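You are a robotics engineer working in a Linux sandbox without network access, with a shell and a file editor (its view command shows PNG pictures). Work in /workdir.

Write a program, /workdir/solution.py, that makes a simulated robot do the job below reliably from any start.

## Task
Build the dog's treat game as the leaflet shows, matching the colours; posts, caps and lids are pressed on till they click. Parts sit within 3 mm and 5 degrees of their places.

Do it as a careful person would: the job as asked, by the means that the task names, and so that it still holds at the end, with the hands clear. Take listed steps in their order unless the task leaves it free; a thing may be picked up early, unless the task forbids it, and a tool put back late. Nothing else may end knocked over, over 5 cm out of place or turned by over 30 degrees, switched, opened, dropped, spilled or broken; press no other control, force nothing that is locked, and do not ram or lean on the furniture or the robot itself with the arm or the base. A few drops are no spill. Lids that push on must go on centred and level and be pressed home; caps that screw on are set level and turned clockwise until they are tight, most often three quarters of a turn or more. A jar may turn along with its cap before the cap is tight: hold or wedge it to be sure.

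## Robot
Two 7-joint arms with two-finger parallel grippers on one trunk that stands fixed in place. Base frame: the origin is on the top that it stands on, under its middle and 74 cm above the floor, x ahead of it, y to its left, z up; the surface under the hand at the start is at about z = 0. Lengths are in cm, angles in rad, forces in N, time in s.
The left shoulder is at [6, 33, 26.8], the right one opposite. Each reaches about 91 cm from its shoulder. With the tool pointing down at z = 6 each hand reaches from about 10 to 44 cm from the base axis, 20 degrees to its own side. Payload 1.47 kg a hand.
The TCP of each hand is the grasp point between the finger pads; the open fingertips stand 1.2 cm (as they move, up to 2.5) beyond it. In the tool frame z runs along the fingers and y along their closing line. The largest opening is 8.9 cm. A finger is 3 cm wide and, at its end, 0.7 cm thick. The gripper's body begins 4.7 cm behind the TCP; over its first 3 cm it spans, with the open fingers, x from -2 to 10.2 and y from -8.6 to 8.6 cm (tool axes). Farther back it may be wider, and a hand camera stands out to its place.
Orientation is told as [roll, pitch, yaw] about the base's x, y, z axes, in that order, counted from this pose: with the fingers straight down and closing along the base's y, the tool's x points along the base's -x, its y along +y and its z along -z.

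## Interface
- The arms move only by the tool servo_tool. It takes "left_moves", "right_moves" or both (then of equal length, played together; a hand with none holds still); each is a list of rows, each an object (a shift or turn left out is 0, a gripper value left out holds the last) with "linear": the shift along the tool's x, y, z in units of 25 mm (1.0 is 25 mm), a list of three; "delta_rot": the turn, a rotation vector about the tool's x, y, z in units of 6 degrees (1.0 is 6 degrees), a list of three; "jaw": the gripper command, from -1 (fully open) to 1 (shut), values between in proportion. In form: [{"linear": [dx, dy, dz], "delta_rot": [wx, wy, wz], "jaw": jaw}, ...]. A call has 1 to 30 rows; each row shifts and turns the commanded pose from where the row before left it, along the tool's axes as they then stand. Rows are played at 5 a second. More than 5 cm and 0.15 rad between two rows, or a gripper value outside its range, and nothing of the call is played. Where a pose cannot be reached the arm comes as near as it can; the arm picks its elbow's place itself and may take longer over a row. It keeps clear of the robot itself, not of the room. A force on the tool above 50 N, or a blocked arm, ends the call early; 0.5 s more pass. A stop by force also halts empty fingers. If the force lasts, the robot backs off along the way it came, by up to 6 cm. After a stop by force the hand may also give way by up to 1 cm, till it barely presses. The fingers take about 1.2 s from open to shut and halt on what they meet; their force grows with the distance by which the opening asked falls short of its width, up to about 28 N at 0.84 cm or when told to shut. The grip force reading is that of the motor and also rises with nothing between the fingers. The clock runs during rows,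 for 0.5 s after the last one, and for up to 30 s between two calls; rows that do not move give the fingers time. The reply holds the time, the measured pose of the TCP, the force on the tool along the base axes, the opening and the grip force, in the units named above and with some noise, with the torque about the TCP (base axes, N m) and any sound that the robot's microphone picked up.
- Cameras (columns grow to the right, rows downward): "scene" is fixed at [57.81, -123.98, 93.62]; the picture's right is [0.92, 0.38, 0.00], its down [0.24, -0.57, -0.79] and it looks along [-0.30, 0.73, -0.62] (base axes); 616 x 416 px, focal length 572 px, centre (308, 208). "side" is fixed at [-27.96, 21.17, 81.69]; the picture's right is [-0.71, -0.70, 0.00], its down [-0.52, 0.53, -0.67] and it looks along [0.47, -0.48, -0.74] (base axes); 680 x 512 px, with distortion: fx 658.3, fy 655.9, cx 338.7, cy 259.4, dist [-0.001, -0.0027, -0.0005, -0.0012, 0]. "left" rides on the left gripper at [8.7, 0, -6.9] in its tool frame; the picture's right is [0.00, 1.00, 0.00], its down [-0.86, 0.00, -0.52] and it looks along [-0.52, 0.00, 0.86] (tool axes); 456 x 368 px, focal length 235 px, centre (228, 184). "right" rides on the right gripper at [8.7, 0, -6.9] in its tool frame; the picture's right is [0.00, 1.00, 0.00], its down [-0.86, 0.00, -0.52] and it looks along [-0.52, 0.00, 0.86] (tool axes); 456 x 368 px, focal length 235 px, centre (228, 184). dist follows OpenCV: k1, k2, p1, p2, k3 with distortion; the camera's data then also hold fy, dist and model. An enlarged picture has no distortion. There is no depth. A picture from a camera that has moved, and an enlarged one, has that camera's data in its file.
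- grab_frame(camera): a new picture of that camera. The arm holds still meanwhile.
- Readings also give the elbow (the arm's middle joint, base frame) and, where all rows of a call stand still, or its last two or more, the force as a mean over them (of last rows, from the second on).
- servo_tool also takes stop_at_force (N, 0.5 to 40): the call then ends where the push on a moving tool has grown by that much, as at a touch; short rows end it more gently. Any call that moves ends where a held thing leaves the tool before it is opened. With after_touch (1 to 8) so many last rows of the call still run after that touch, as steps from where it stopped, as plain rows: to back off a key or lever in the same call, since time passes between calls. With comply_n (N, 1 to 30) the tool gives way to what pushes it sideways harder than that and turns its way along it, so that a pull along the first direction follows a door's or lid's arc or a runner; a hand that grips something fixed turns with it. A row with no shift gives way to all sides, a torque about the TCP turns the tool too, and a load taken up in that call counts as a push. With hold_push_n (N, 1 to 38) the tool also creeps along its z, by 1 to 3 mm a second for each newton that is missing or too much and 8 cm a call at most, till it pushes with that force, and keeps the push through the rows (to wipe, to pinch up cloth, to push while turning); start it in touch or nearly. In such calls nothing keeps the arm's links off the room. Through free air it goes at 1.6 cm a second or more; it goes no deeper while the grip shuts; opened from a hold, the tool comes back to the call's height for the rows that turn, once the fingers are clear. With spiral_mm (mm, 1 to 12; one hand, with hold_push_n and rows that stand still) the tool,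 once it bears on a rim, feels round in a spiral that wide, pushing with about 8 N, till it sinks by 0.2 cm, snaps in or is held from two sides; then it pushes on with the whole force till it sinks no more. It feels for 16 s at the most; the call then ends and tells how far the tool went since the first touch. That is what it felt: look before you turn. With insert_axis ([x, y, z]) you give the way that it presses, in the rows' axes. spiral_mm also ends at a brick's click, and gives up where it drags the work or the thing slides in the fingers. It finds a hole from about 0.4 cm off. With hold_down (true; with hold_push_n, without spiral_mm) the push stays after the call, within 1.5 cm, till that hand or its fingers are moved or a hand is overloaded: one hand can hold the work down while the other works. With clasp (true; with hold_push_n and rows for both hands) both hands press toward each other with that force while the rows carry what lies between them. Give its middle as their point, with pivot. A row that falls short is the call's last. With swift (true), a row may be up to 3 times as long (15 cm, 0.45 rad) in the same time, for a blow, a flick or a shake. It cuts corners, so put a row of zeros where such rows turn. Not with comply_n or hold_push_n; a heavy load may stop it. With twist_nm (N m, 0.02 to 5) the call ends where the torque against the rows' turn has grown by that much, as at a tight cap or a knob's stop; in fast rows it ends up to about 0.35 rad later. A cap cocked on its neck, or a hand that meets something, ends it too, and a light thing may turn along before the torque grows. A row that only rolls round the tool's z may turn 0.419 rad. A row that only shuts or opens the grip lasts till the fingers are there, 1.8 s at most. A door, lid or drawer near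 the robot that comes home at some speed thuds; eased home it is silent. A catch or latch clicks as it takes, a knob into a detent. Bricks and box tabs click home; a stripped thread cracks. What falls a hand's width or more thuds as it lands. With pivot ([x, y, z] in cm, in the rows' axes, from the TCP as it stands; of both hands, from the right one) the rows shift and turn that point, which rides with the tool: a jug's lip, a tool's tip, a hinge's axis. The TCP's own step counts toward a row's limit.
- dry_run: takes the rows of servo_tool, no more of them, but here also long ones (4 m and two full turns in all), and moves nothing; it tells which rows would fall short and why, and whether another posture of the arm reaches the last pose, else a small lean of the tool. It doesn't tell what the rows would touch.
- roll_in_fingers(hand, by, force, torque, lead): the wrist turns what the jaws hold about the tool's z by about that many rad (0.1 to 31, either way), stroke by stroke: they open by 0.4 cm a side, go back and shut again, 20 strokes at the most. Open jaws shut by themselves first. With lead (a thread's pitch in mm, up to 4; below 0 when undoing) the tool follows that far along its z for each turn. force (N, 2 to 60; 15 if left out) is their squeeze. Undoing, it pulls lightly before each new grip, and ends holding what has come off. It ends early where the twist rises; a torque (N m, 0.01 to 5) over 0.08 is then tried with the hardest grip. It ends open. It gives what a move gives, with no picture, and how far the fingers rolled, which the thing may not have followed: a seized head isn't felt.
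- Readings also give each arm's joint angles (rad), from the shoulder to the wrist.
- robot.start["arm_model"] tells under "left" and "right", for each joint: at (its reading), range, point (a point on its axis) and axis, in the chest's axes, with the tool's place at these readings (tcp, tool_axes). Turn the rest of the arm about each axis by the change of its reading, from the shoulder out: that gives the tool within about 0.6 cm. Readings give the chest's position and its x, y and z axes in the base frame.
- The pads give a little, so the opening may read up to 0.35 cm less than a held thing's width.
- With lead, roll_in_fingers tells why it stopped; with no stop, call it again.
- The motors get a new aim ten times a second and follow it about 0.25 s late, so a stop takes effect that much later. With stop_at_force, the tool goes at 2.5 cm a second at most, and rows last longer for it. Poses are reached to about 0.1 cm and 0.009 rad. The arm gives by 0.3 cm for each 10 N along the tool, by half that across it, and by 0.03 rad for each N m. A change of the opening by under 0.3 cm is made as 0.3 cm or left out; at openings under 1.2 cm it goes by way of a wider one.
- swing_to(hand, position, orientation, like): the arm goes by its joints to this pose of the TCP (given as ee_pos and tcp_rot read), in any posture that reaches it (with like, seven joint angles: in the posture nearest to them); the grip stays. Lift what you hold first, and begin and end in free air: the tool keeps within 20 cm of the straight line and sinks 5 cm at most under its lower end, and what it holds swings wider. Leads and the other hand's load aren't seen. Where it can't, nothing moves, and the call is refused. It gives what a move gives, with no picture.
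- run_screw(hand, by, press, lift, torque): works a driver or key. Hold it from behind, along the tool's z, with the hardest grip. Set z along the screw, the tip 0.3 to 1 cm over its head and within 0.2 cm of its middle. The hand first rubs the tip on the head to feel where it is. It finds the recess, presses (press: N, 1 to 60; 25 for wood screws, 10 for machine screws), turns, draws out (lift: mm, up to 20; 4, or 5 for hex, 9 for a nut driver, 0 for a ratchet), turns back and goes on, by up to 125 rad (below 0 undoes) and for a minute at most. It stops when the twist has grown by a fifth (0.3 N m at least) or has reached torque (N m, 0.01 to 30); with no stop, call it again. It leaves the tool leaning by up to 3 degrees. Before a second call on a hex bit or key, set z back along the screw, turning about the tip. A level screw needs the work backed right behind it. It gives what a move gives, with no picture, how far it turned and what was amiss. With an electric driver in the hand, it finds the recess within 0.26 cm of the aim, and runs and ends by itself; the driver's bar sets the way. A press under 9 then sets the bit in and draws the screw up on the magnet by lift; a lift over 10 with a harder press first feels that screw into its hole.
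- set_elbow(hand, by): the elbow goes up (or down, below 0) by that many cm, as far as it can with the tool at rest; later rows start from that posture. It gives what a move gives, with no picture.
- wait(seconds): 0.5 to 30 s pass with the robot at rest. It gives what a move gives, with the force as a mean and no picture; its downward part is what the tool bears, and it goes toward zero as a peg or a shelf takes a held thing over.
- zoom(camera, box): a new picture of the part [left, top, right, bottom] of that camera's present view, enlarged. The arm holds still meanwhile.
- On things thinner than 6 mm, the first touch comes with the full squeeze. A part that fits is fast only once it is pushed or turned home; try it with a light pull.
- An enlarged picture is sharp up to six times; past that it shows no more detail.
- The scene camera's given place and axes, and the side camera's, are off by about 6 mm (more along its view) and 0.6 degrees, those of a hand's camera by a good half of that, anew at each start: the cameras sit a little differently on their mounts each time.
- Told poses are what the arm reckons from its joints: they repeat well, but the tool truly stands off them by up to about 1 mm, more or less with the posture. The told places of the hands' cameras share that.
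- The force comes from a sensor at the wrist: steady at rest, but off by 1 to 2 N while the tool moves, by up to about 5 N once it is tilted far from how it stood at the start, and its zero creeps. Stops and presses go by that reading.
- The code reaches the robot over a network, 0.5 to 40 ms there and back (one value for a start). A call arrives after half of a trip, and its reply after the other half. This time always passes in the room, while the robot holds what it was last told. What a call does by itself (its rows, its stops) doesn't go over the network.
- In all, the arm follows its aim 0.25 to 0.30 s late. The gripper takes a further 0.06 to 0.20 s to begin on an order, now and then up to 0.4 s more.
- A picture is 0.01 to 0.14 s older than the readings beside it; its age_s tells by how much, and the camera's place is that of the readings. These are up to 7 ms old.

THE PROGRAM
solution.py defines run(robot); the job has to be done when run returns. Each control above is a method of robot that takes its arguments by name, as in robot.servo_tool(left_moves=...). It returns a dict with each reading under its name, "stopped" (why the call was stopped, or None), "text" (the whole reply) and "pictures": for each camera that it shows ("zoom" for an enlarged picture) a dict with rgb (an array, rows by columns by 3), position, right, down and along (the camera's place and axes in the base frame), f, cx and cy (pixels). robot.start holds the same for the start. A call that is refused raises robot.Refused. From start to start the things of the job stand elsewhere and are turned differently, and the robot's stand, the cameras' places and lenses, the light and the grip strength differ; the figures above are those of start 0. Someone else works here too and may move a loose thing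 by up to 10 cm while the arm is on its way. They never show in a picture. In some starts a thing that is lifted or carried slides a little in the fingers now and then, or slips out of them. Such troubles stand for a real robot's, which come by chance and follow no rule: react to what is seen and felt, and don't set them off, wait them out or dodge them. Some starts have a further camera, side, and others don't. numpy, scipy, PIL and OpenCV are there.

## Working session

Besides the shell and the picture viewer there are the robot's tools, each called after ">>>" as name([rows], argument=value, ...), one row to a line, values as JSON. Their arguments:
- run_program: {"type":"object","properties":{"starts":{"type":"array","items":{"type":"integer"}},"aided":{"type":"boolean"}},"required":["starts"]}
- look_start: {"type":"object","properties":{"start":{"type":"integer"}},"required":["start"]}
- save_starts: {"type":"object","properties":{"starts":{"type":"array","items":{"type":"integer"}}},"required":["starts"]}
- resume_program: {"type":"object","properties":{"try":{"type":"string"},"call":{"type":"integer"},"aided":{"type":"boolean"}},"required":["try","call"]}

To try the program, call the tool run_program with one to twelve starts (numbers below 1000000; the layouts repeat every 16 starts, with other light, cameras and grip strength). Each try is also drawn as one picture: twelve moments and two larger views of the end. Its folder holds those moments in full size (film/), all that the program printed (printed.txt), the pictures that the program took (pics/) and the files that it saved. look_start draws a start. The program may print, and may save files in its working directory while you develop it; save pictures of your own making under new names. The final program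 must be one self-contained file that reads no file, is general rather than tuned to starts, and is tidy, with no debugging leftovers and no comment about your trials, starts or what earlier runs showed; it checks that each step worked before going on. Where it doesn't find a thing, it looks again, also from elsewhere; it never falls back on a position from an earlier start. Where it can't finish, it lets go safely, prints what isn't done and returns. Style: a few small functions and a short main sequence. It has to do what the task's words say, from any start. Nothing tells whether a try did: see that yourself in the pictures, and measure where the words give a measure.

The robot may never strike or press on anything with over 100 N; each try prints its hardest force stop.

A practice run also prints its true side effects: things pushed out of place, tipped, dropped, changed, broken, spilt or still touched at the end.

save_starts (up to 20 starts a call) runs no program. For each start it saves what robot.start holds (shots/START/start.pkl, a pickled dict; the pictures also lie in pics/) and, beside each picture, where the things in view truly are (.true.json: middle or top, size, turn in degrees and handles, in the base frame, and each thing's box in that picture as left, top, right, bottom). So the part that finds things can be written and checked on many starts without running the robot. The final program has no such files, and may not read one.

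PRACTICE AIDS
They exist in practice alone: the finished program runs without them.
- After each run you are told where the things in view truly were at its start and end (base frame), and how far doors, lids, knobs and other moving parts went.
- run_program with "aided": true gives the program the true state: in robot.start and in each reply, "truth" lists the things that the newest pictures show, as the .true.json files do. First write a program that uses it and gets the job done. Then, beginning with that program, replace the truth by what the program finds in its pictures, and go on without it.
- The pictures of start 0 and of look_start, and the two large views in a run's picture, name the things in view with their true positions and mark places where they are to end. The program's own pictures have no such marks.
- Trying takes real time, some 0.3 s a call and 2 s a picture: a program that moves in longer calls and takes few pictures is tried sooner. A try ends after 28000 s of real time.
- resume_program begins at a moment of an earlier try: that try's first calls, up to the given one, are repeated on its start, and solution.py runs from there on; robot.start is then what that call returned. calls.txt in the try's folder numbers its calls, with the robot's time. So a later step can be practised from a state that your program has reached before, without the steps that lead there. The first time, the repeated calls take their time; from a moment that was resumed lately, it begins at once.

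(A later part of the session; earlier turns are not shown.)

View /workdir/dev/a.png

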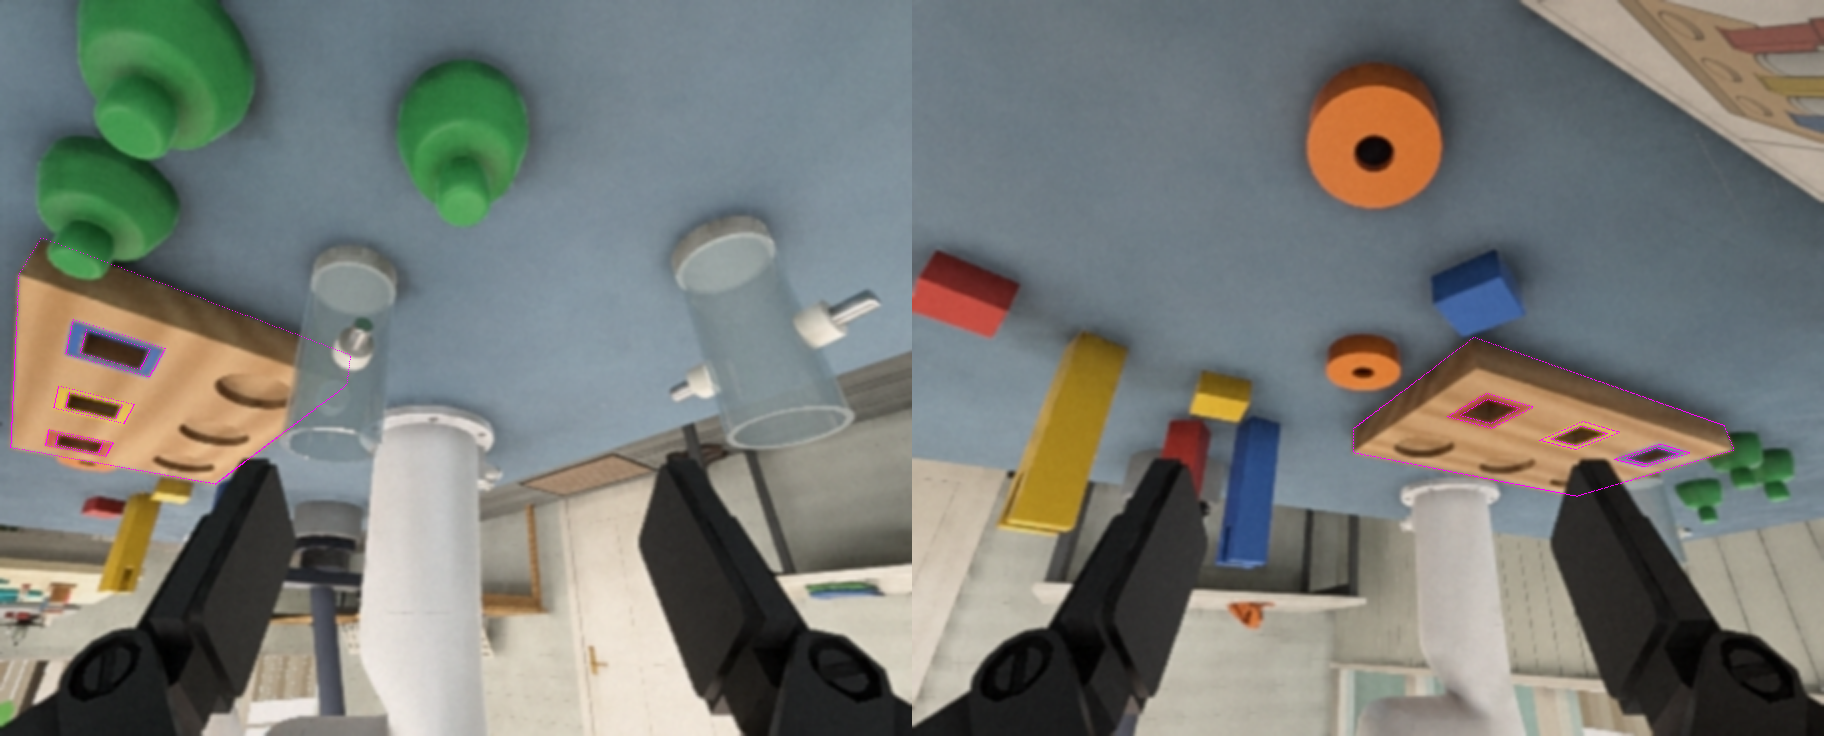

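```bash
cd /workdir; ls; ls dev runs shots; cat dev/base.py; cat dev/vis0.py
```

```text
dev
pics
runs
shots
solution.py
start0
dev:
a.png
b.png
base.py
c1.py
e1.py
e2.py
e3.py
fix0.npy
m0.png
m1.png
m1.py
m2.png
m2.py
m3.png
m3.py
m4.py
m5.py
mont.py
summ.py
util.py
vis0.py

runs:
002_start3
003_start0
004_start0
006_start0

shots:
0
1
10
100
1003
11
12
13
14
15
16
17
19
2
3
35
4
5
5000
6
7
77777
8
9
import numpy as np, cv2
from scipy.spatial.transform import Rotation as Rot
R0 = np.diag([-1., 1., -1.])
def rz(a): return Rot.from_euler('z', a).as_matrix()
def ry(a): return Rot.from_euler('y', a).as_matrix()
def down(yaw, tilt=0.): return rz(yaw) @ ry(tilt) @ R0
def rpy(R): return Rot.from_matrix(R @ R0).as_euler('xyz').tolist()
class B:
    def __init__(s, robot):
        s.robot = robot; s.r = dict(robot.start)
    def upd(s, r):
        s.r.update(r); return r
    def pose(s, h):
        return np.array(s.r[h+'_ee_pos']), Rot.from_euler('xyz', s.r[h+'_tcp_rot']).as_matrix() @ R0
    def rows(s, h, p, R, step=4., astep=0.13, start=None):
        p0, Ra = start or s.pose(h)
        w = Rot.from_matrix(Ra.T @ R).as_rotvec(); d = np.array(p) - p0
        n = max(1, int(np.ceil(max(np.linalg.norm(d)/step, np.linalg.norm(w)/astep))))
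        out = []
        for i in range(n):
            Ri = Ra @ Rot.from_rotvec(w*i/n).as_matrix()
            out.append({'linear': (Ri.T @ d/n/2.5).tolist(), 'delta_rot': (w/n/np.radians(6)).tolist()})
        return out
    def go(s, h, p, R=None, step=4., **k):
        R = s.pose(h)[1] if R is None else R
        rows = s.rows(h, p, R, step)
        for i in range(0, len(rows), 30):
            r = s.upd(s.robot.servo_tool(**{h+'_moves': rows[i:i+30]}, **k))
            if r['stopped']: break
        return r
    def jaw(s, h, j, n=1):
        return s.upd(s.robot.servo_tool(**{h+'_moves': [{'jaw': j}]*n}))
    def proj(s, pic, X):
        d = np.array(X) - pic['position']
        return np.array([pic['cx'] + pic['f']*(d@pic['right'])/(d@pic['along']), pic['cy'] + pic['f']*(d@pic['down'])/(d@pic['along'])])
    def zoom_at(s, cam, X, rad, pic=None):
        pic = pic or s.robot.grab_frame(camera=cam)['pictures'][cam]
        u = s.proj(pic, X); r = rad*pic['f']/((np.array(X)-pic['position'])@pic['along'])
        H, W = pic['rgb'].shape[:2]
        box = [max(0,u[0]-r), max(0,u[1]-r), min(W,u[0]+r), min(H,u[1]+r)]
        return s.robot.zoom(camera=cam, box=[int(v) for v in box])['pictures']['zoom']
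    def arc(s, h, p, yaw, tilt=0., **k):
        """cylindrical path about the shoulder, never through the wrist's dead zone"""
        S = np.array([6., 33. if h=='left' else -33.])
        p0, Ra = s.pose(h)
        def cyl(p): d = np.array(p[:2])-S; return np.array([np.hypot(*d), np.arctan2(d[1],d[0]), p[2]])
        c0, c1 = cyl(p0), cyl(p)
        M = Ra @ R0
        y0 = np.arctan2(-M[0,1], M[1,1]); t0 = np.arctan2(-M[2,0], M[2,2])
        wrap = lambda a: (a+np.pi)%(2*np.pi)-np.pi
        q0 = s.r[h+'_joint angles'][6]*(1 if h=='right' else -1)
        r0 = q0 + wrap(c0[1]-y0+np.pi-q0); r1 = wrap(c1[1]-yaw+np.pi)
        a = np.r_[c0, r0, t0]; e = np.r_[c1, r1, tilt]
        n = int(max(abs(e[0]-a[0])/3, abs(e[1]-a[1])*max(a[0],e[0])/3, abs(e[2]-a[2])/3, abs(e[1]-a[1]-e[3]+a[3])/0.12, abs(e[4]-a[4])/0.06))+1
        rows=[]; cur=(p0,Ra)
        for i in range(1,n+1):
            v = a+(e-a)*i/n
            nxt=(np.r_[S+v[0]*np.array([np.cos(v[1]),np.sin(v[1])]), v[2]], down(v[1]-v[3]+np.pi, v[4]))
            rows += s.rows(h,*nxt,step=4.9,astep=0.149,start=cur); cur=nxt
        for i in range(0, len(rows), 30):
            r = s.upd(s.robot.servo_tool(**{h+'_moves': rows[i:i+30]}, **k))
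            if r['stopped']: break
        q=s.r[h+'_joint angles']
        print('arc',h,np.round(p,1),round(yaw,2),'err',np.round(s.pose(h)[0]-p,2),q,s.r[h+'_elbow'],r['stopped'])
        return r
import numpy as np, cv2
from scipy.optimize import least_squares
from scipy.spatial.transform import Rotation as Rot
def frame(p=(0,0,0), yaw=0., tilt=0.):
    T=np.eye(4); T[:3,:3]=Rot.from_euler('yz',[tilt,yaw]).as_matrix(); T[:3,3]=p; return T
def twist(v):
    T=np.eye(4); T[:3,:3]=Rot.from_rotvec(v[3:]).as_matrix(); T[:3,3]=v[:3]; return T
def moved(T,X): return X@T[:3,:3].T+T[:3,3]
HUES={'red':(1,13,0.42,1.1),'orange':(23,11,0.55,1.1),'wood':(33,11,0.2,0.72),'yellow':(48,9,0.52,1.1),'green':(135,35,0.3,1.1),'blue':(218,16,0.49,1.1)}
class View:
    def __init__(s,pic,fix=np.eye(4)):
        A=np.array([pic['right'],pic['down'],pic['along']]).T
        s.told=np.eye(4); s.told[:3,:3]=Rot.from_matrix(A).as_matrix(); s.told[:3,3]=pic['position']
        s.T=s.told@fix; s.f=pic['f']; s.c=np.array([pic['cx'],pic['cy']])-0.5
        s.rgb=cv2.GaussianBlur(pic['rgb'].astype(np.float32),(0,0),0.7); s.maps={}
    def project(s,X,T=None):
        T=s.T if T is None else T
        q=(X-T[:3,3])@T[:3,:3]; return q[...,:2]/np.maximum(q[...,2:],1)*s.f+s.c
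    def map(s,colour):
        if colour not in s.maps:
            if colour=='pale': m=np.log(s.rgb.min(2)+10)/0.3
            elif colour=='rgb': m=s.rgb
            else:
                h,sat,v=cv2.split(cv2.cvtColor(s.rgb/255,cv2.COLOR_RGB2HSV))
                h0,dh,s0,s1=HUES[colour]
                m=np.minimum.reduce([(dh-abs((h-h0+180)%360-180))/5,(sat-s0)/0.1,(s1-sat)/0.1,(v-0.13)/0.06])
                m=np.clip(m+0.5,0,1)
            s.maps[colour]=m.astype(np.float32)
        return s.maps[colour]
    def sample(s,colour,uv):
        return cv2.remap(s.map(colour),uv.astype(np.float32),None,cv2.INTER_LINEAR,borderMode=cv2.BORDER_REPLICATE)
    def holds(s,uv,m=2):
        return (uv>m).all(-1)&(uv<np.array(s.rgb.shape[1::-1])-1-m).all(-1)
def box(x0,x1,y0,y1,z0,z1): return np.array([[x,y,z] for x in(x0,x1) for y in(y0,y1) for z in(z0,z1)],float)
def lathe(*rings,n=48):
    a=np.arange(n)*2*np.pi/n
    return np.vstack([np.c_[r*np.cos(a),r*np.sin(a),np.full(n,z)] for r,z in rings])
def outline(model,T,view,step=0.3):
    out=[]; hulls=[]
    for V,colour,sign in model:
        uv=view.project(moved(T,V)); idx=cv2.convexHull(uv.astype(np.float32),returnPoints=False)[:,0]
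        hulls.append((idx,uv[idx]))
    for k,(V,colour,sign) in enumerate(model):
        idx,uv=hulls[k]; P=V[np.r_[idx,idx[0]]]; U=np.r_[uv,uv[:1]]
        L=np.r_[0,np.cumsum(np.linalg.norm(np.diff(P,axis=0),axis=1))]
        t=np.arange(step/2,L[-1],step); i=np.searchsorted(L,t)-1
        X=P[i]+(P[i+1]-P[i])*((t-L[i])/(L[i+1]-L[i]))[:,None]
        d=U[i+1]-U[i]; n=np.c_[d[:,1],-d[:,0]]/np.linalg.norm(d,axis=1)[:,None]
        u=view.project(moved(T,X)); keep=view.holds(u)
        for j,(V2,c2,s2) in enumerate(model):
            if j!=k and c2==colour!='pale' and s2>0 and sign>0:
                h=hulls[j][1]; e=np.roll(h,-1,0)-h; m=np.c_[e[:,1],-e[:,0]]/(np.linalg.norm(e,axis=1)[:,None]+1e-9)
                keep&=(((u+2*n)[:,None]-h)*m).sum(2).max(1)>0
        if keep.any(): out.append((X[keep],n[keep]*sign,colour,k))
    return out
def edges(view,u,n,colour,reach):
    t=np.arange(-reach-3,reach+3.01,0.5)
    uv=u[:,None]+n[:,None]*t[:,None]
    m=view.sample(colour,uv); w=3
    resp=np.clip(m[:,:-2*w]-m[:,2*w:],0,None)
    tt=t[w:-w]
    k=np.argmax(np.minimum(resp,1)*(1-0.5*(tt/(reach+2))**2)+0.01*resp,1); r=np.arange(len(u))
    good=resp[r,k]>(0.2 if colour=='pale' else 0.45)
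    c=view.sample('rgb',uv); g=np.linalg.norm(c[:,2:]-c[:,:-2],axis=2)**3; tg=t[1:-1]
    s=tt[k]
    for _ in range(2):
        ww=g*(abs(tg-s[:,None])<=1.6); s=(ww*tg).sum(1)/(ww.sum(1)+1e-9)
    return u+n*s[:,None], good
def refine(views,build,x0,prior,reaches=(0.6,0.3,0.15,0.08),verbose=False):
    """build(x)->(model,T,fix)"""
    x=np.array(x0,float)
    for reach in reaches:
        model,T,fix=build(x); obs=[]
        for v in views:
            if fix is not None: v.T=v.told@fix
            for X,n,colour,k in outline(model,T,v):
                W=moved(T,X); sc=v.f/np.linalg.norm(W.mean(0)-v.T[:3,3])
                e,good=edges(v,v.project(W),n,colour,max(2,round(reach*sc)))
                # keep as weights of piece's vertices so that sizes can be fitted as well
                V=model[k][0]; obs.append((v,k,X[good],V,n[good],e[good],sc))
        def res(x):
            model,T,fix=build(x); out=[]
            for v,k,X,V,n,e,sc in obs:
                V2=model[k][0]
                if V2 is not V and not np.array_equal(V,V2):
                    A=np.linalg.lstsq(np.c_[V-V.mean(0),np.ones(len(V))],V2-V,rcond=None)[0]; X=X+np.c_[X-V.mean(0),np.ones(len(X))]@A
                out.append(((v.project(moved(T,X),None if fix is None else v.told@fix)-e)*n).sum(1)/sc)
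            return np.r_[np.concatenate(out)/0.02,(x-x0)/prior]
        r=least_squares(res,x,loss='cauchy',f_scale=max(1,reach/0.08),x_scale='jac'); x=r.x
    rr=r.fun[:-len(x)]*0.02
    if verbose: print('n',len(rr),'median|r| mm',np.median(abs(rr))*10,'mean',np.mean(np.clip(rr,-.05,.05))*10)
    return x,rr,obs
def draw(view,model,T,sc=2):
    im=cv2.resize(np.clip(view.rgb,0,255).astype(np.uint8)[...,::-1],None,fx=sc,fy=sc,interpolation=cv2.INTER_CUBIC).copy()
    for X,n,c,k in outline(model,T,view,0.15):
        for u in view.project(moved(T,X)): cv2.circle(im,tuple(np.round((u+0.5)*sc-0.5).astype(int)),0,(255,0,255),-1)
    return im
```

```bash
cd /workdir; cat dev/e3.py; cat dev/util.py; cat dev/summ.py; cat dev/mont.py
```

```text
def short(r,h='right'):
    extra=[l for l in r['text'].split('\n') if not l.startswith(('left','right','chest','time_s'))]
    return f"t={r['time_s']} p={r[h+'_ee_pos']} F={r[h+'_force']} M={r[h+'_moment']} gap={r[h+'_finger_gap']} g={r[h+'_grasp_force']} stop={r['stopped']} {extra}"
def jawv(gap): return 1-2*gap/8.89
def run(robot):
    b = B(robot); h='right'
    T = {}
    for t in robot.start['truth']: T.setdefault(t['name'],[]).append(t)
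    b.go('left', [46,-5,32]); b.arc('left', [40,38,35], np.pi/2)
    b.go(h,[7,-73,30])
    c=np.array([27.24,-27.06]); by=np.radians(-90.7)
    def bp(x,y,z): return np.r_[c+rz(by)[:2,:2]@[x,y],z]
    def tell(name):
        r=robot.grab_frame(camera='scene')
        print('   TRUTH',[(t['name'],t['centre'],t['yaw'],t['tilt'],t['foot_top_z']) for t in r['truth'] if t['name'] in (name,'treat game board')])
    def pick(t,yaw,z,gap):
        p=np.array(t['centre'])
        b.jaw(h,jawv(gap)); b.arc(h,[p[0],p[1],29],yaw); b.go(h,[p[0],p[1],z+5],down(yaw)); b.go(h,[p[0],p[1],z],down(yaw),step=1); r=b.go(h,[p[0],p[1],z],down(yaw))
        r=b.jaw(h,1); print('grip',t['name'],short(r)); r=b.go(h,[p[0],p[1],29]); print('lift',short(r))
    def over(p,yaw):
        b.arc(h,[p[0],p[1],29],yaw); b.go(h,p,down(yaw),step=2); r=b.go(h,p,down(yaw)); print('over',short(r)); robot.grab_frame(camera=h)
    def lower(d,f):
        p=b.pose(h)[0]; r=b.go(h,p-[0,0,d],step=0.2,stop_at_force=f); print('lower',short(r))
    def push(f,**k):
        r=b.upd(robot.servo_tool(right_moves=[{}]*10,hold_push_n=f,**k)); print('push',f,k,short(r))
    def leave(gap,name):
        r=b.jaw(h,jawv(gap)); print('open',short(r)); p=b.pose(h)[0]; b.go(h,p+[0,0,6],step=1.5); robot.grab_frame(camera=h); b.go(h,[p[0],p[1],29]); tell(name)
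    for name,x,off in (('yellow post',0,0),('blue post',9.6,0.1),('red post',-9.6,0.2)):
        t=T[name][0]; pick(t,np.radians(t['yaw']),11.5,5)
        over(bp(x+off,4,11.5+2.7+1),by)
        lower(3.2,6); 
        if name=='yellow post':
            lower(2,15); lower(2,25); lower(2,38)
        else: push(30,spiral_mm=4)
        leave(5,name)
    for t,x in zip(T['treat tube'],(-4.8,4.8)):
        pick(t,np.radians(t['yaw'])+np.pi,10,6.5)
        over(bp(x,4,10+12.7-6.1+1),by+np.pi); lower(4.5,4); leave(6.5,'treat tube')
    for name,x,off in (('yellow post cap',0,0),('blue post cap',9.6,0.1),('red post cap',-9.6,0.2)):
        t=T[name][0]; pick(t,np.radians(t['yaw']),2.65,6)
        over(bp(x+off,4,2.65+12.7+1),by)
        lower(3.2,6); 
        if name=='yellow post cap':
            lower(2,15); lower(2,25); lower(2,38)
        else: push(30,spiral_mm=4)
        leave(6,name)
    for t,x in zip(T['orange lid'],(-4.8,4.8)):
        pick(t,by,2.5,7)
        over(bp(x,4,2.5+14.05+1),by)
        lower(3.2,6); 
        if x<0:
            lower(2,15); lower(2,25); lower(2,38)
        else: push(30,spiral_mm=4)
        leave(7,'orange lid')
    for t,x in zip(T['green cup'],(-9.6,0,9.6)):
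        pick(t,np.pi,5.8,4)
        over(bp(x,-4.2,5.8+2.7+1),by+np.pi); lower(2,4); leave(4,'green cup')
import json, glob, pickle, cv2, numpy as np
def load(path):
    path=path.replace('.png','')
    d=json.load(open(path+'.json'))
    p={k:(np.array(v) if isinstance(v,list) else v) for k,v in d.items()}
    p['rgb']=cv2.imread(path+'.png')[...,::-1].copy()
    return p
def truth(s):
    th={}
    for f in glob.glob(f'shots/{s}/pics/*.true.json'):
        for t in json.load(open(f))['things']:
            th[(t['name'],tuple(t['centre']))]=t
    return list(th.values())
def proj(pic,X):
    d=np.array(X,float)-pic['position']
    return np.stack([pic['cx']+pic['f']*(d@pic['right'])/(d@pic['along']),pic['cy']+pic['f']*(d@pic['down'])/(d@pic['along'])],-1)
def ray(pic,u,v):
    return pic['along']+pic['right']*(u-pic['cx'])/pic['f']+pic['down']*(v-pic['cy'])/pic['f']
def back(pic,u,v,z=0):
    r=ray(pic,u,v); return pic['position']+r*(z-pic['position'][2])/r[2]
import pickle, json, glob, sys
for s in range(16):
    d=pickle.load(open(f'shots/{s}/start.pkl','rb'))
    th={}
    for f in glob.glob(f'shots/{s}/pics/*.true.json'):
        for t in json.load(open(f))['things']:
            th[(t['name'],tuple(t['centre']))]=t
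    print('==',s,list(d['pictures']),d['left_ee_pos'],d['left_tcp_rot'],d['right_ee_pos'],d['right_tcp_rot'],d['chest position'], d['pictures']['scene']['position'], d['arm_model']['left']['point'][0])
    for k in sorted(th):
        t=th[k]; print('   ',t['name'],t['centre'],t['size'],t['yaw'],t['tilt'],{a:b for a,b in t.items() if a not in('name','centre','size','yaw','tilt','foot_top_z','box')} or '')
import cv2,sys,numpy as np
# usage: mont.py out cols scale files...
out,cols,sc=sys.argv[1],int(sys.argv[2]),float(sys.argv[3])
ims=[]
for f in sys.argv[4:]:
    i=cv2.imread(f)
    i=cv2.resize(i,None,fx=sc,fy=sc,interpolation=cv2.INTER_CUBIC if sc>1 else cv2.INTER_AREA)
    cv2.putText(i,f.split('/')[-1][:-4],(3,14),0,0.5,(0,255,255),1)
    ims.append(i)
H=max(i.shape[0] for i in ims);W=max(i.shape[1] for i in ims)
rows=(len(ims)+cols-1)//cols
M=np.zeros((rows*H,cols*W,3),np.uint8)
for k,i in enumerate(ims):
    M[k//cols*H:k//cols*H+i.shape[0],k%cols*W:k%cols*W+i.shape[1]]=i
cv2.imwrite(out,M)
```

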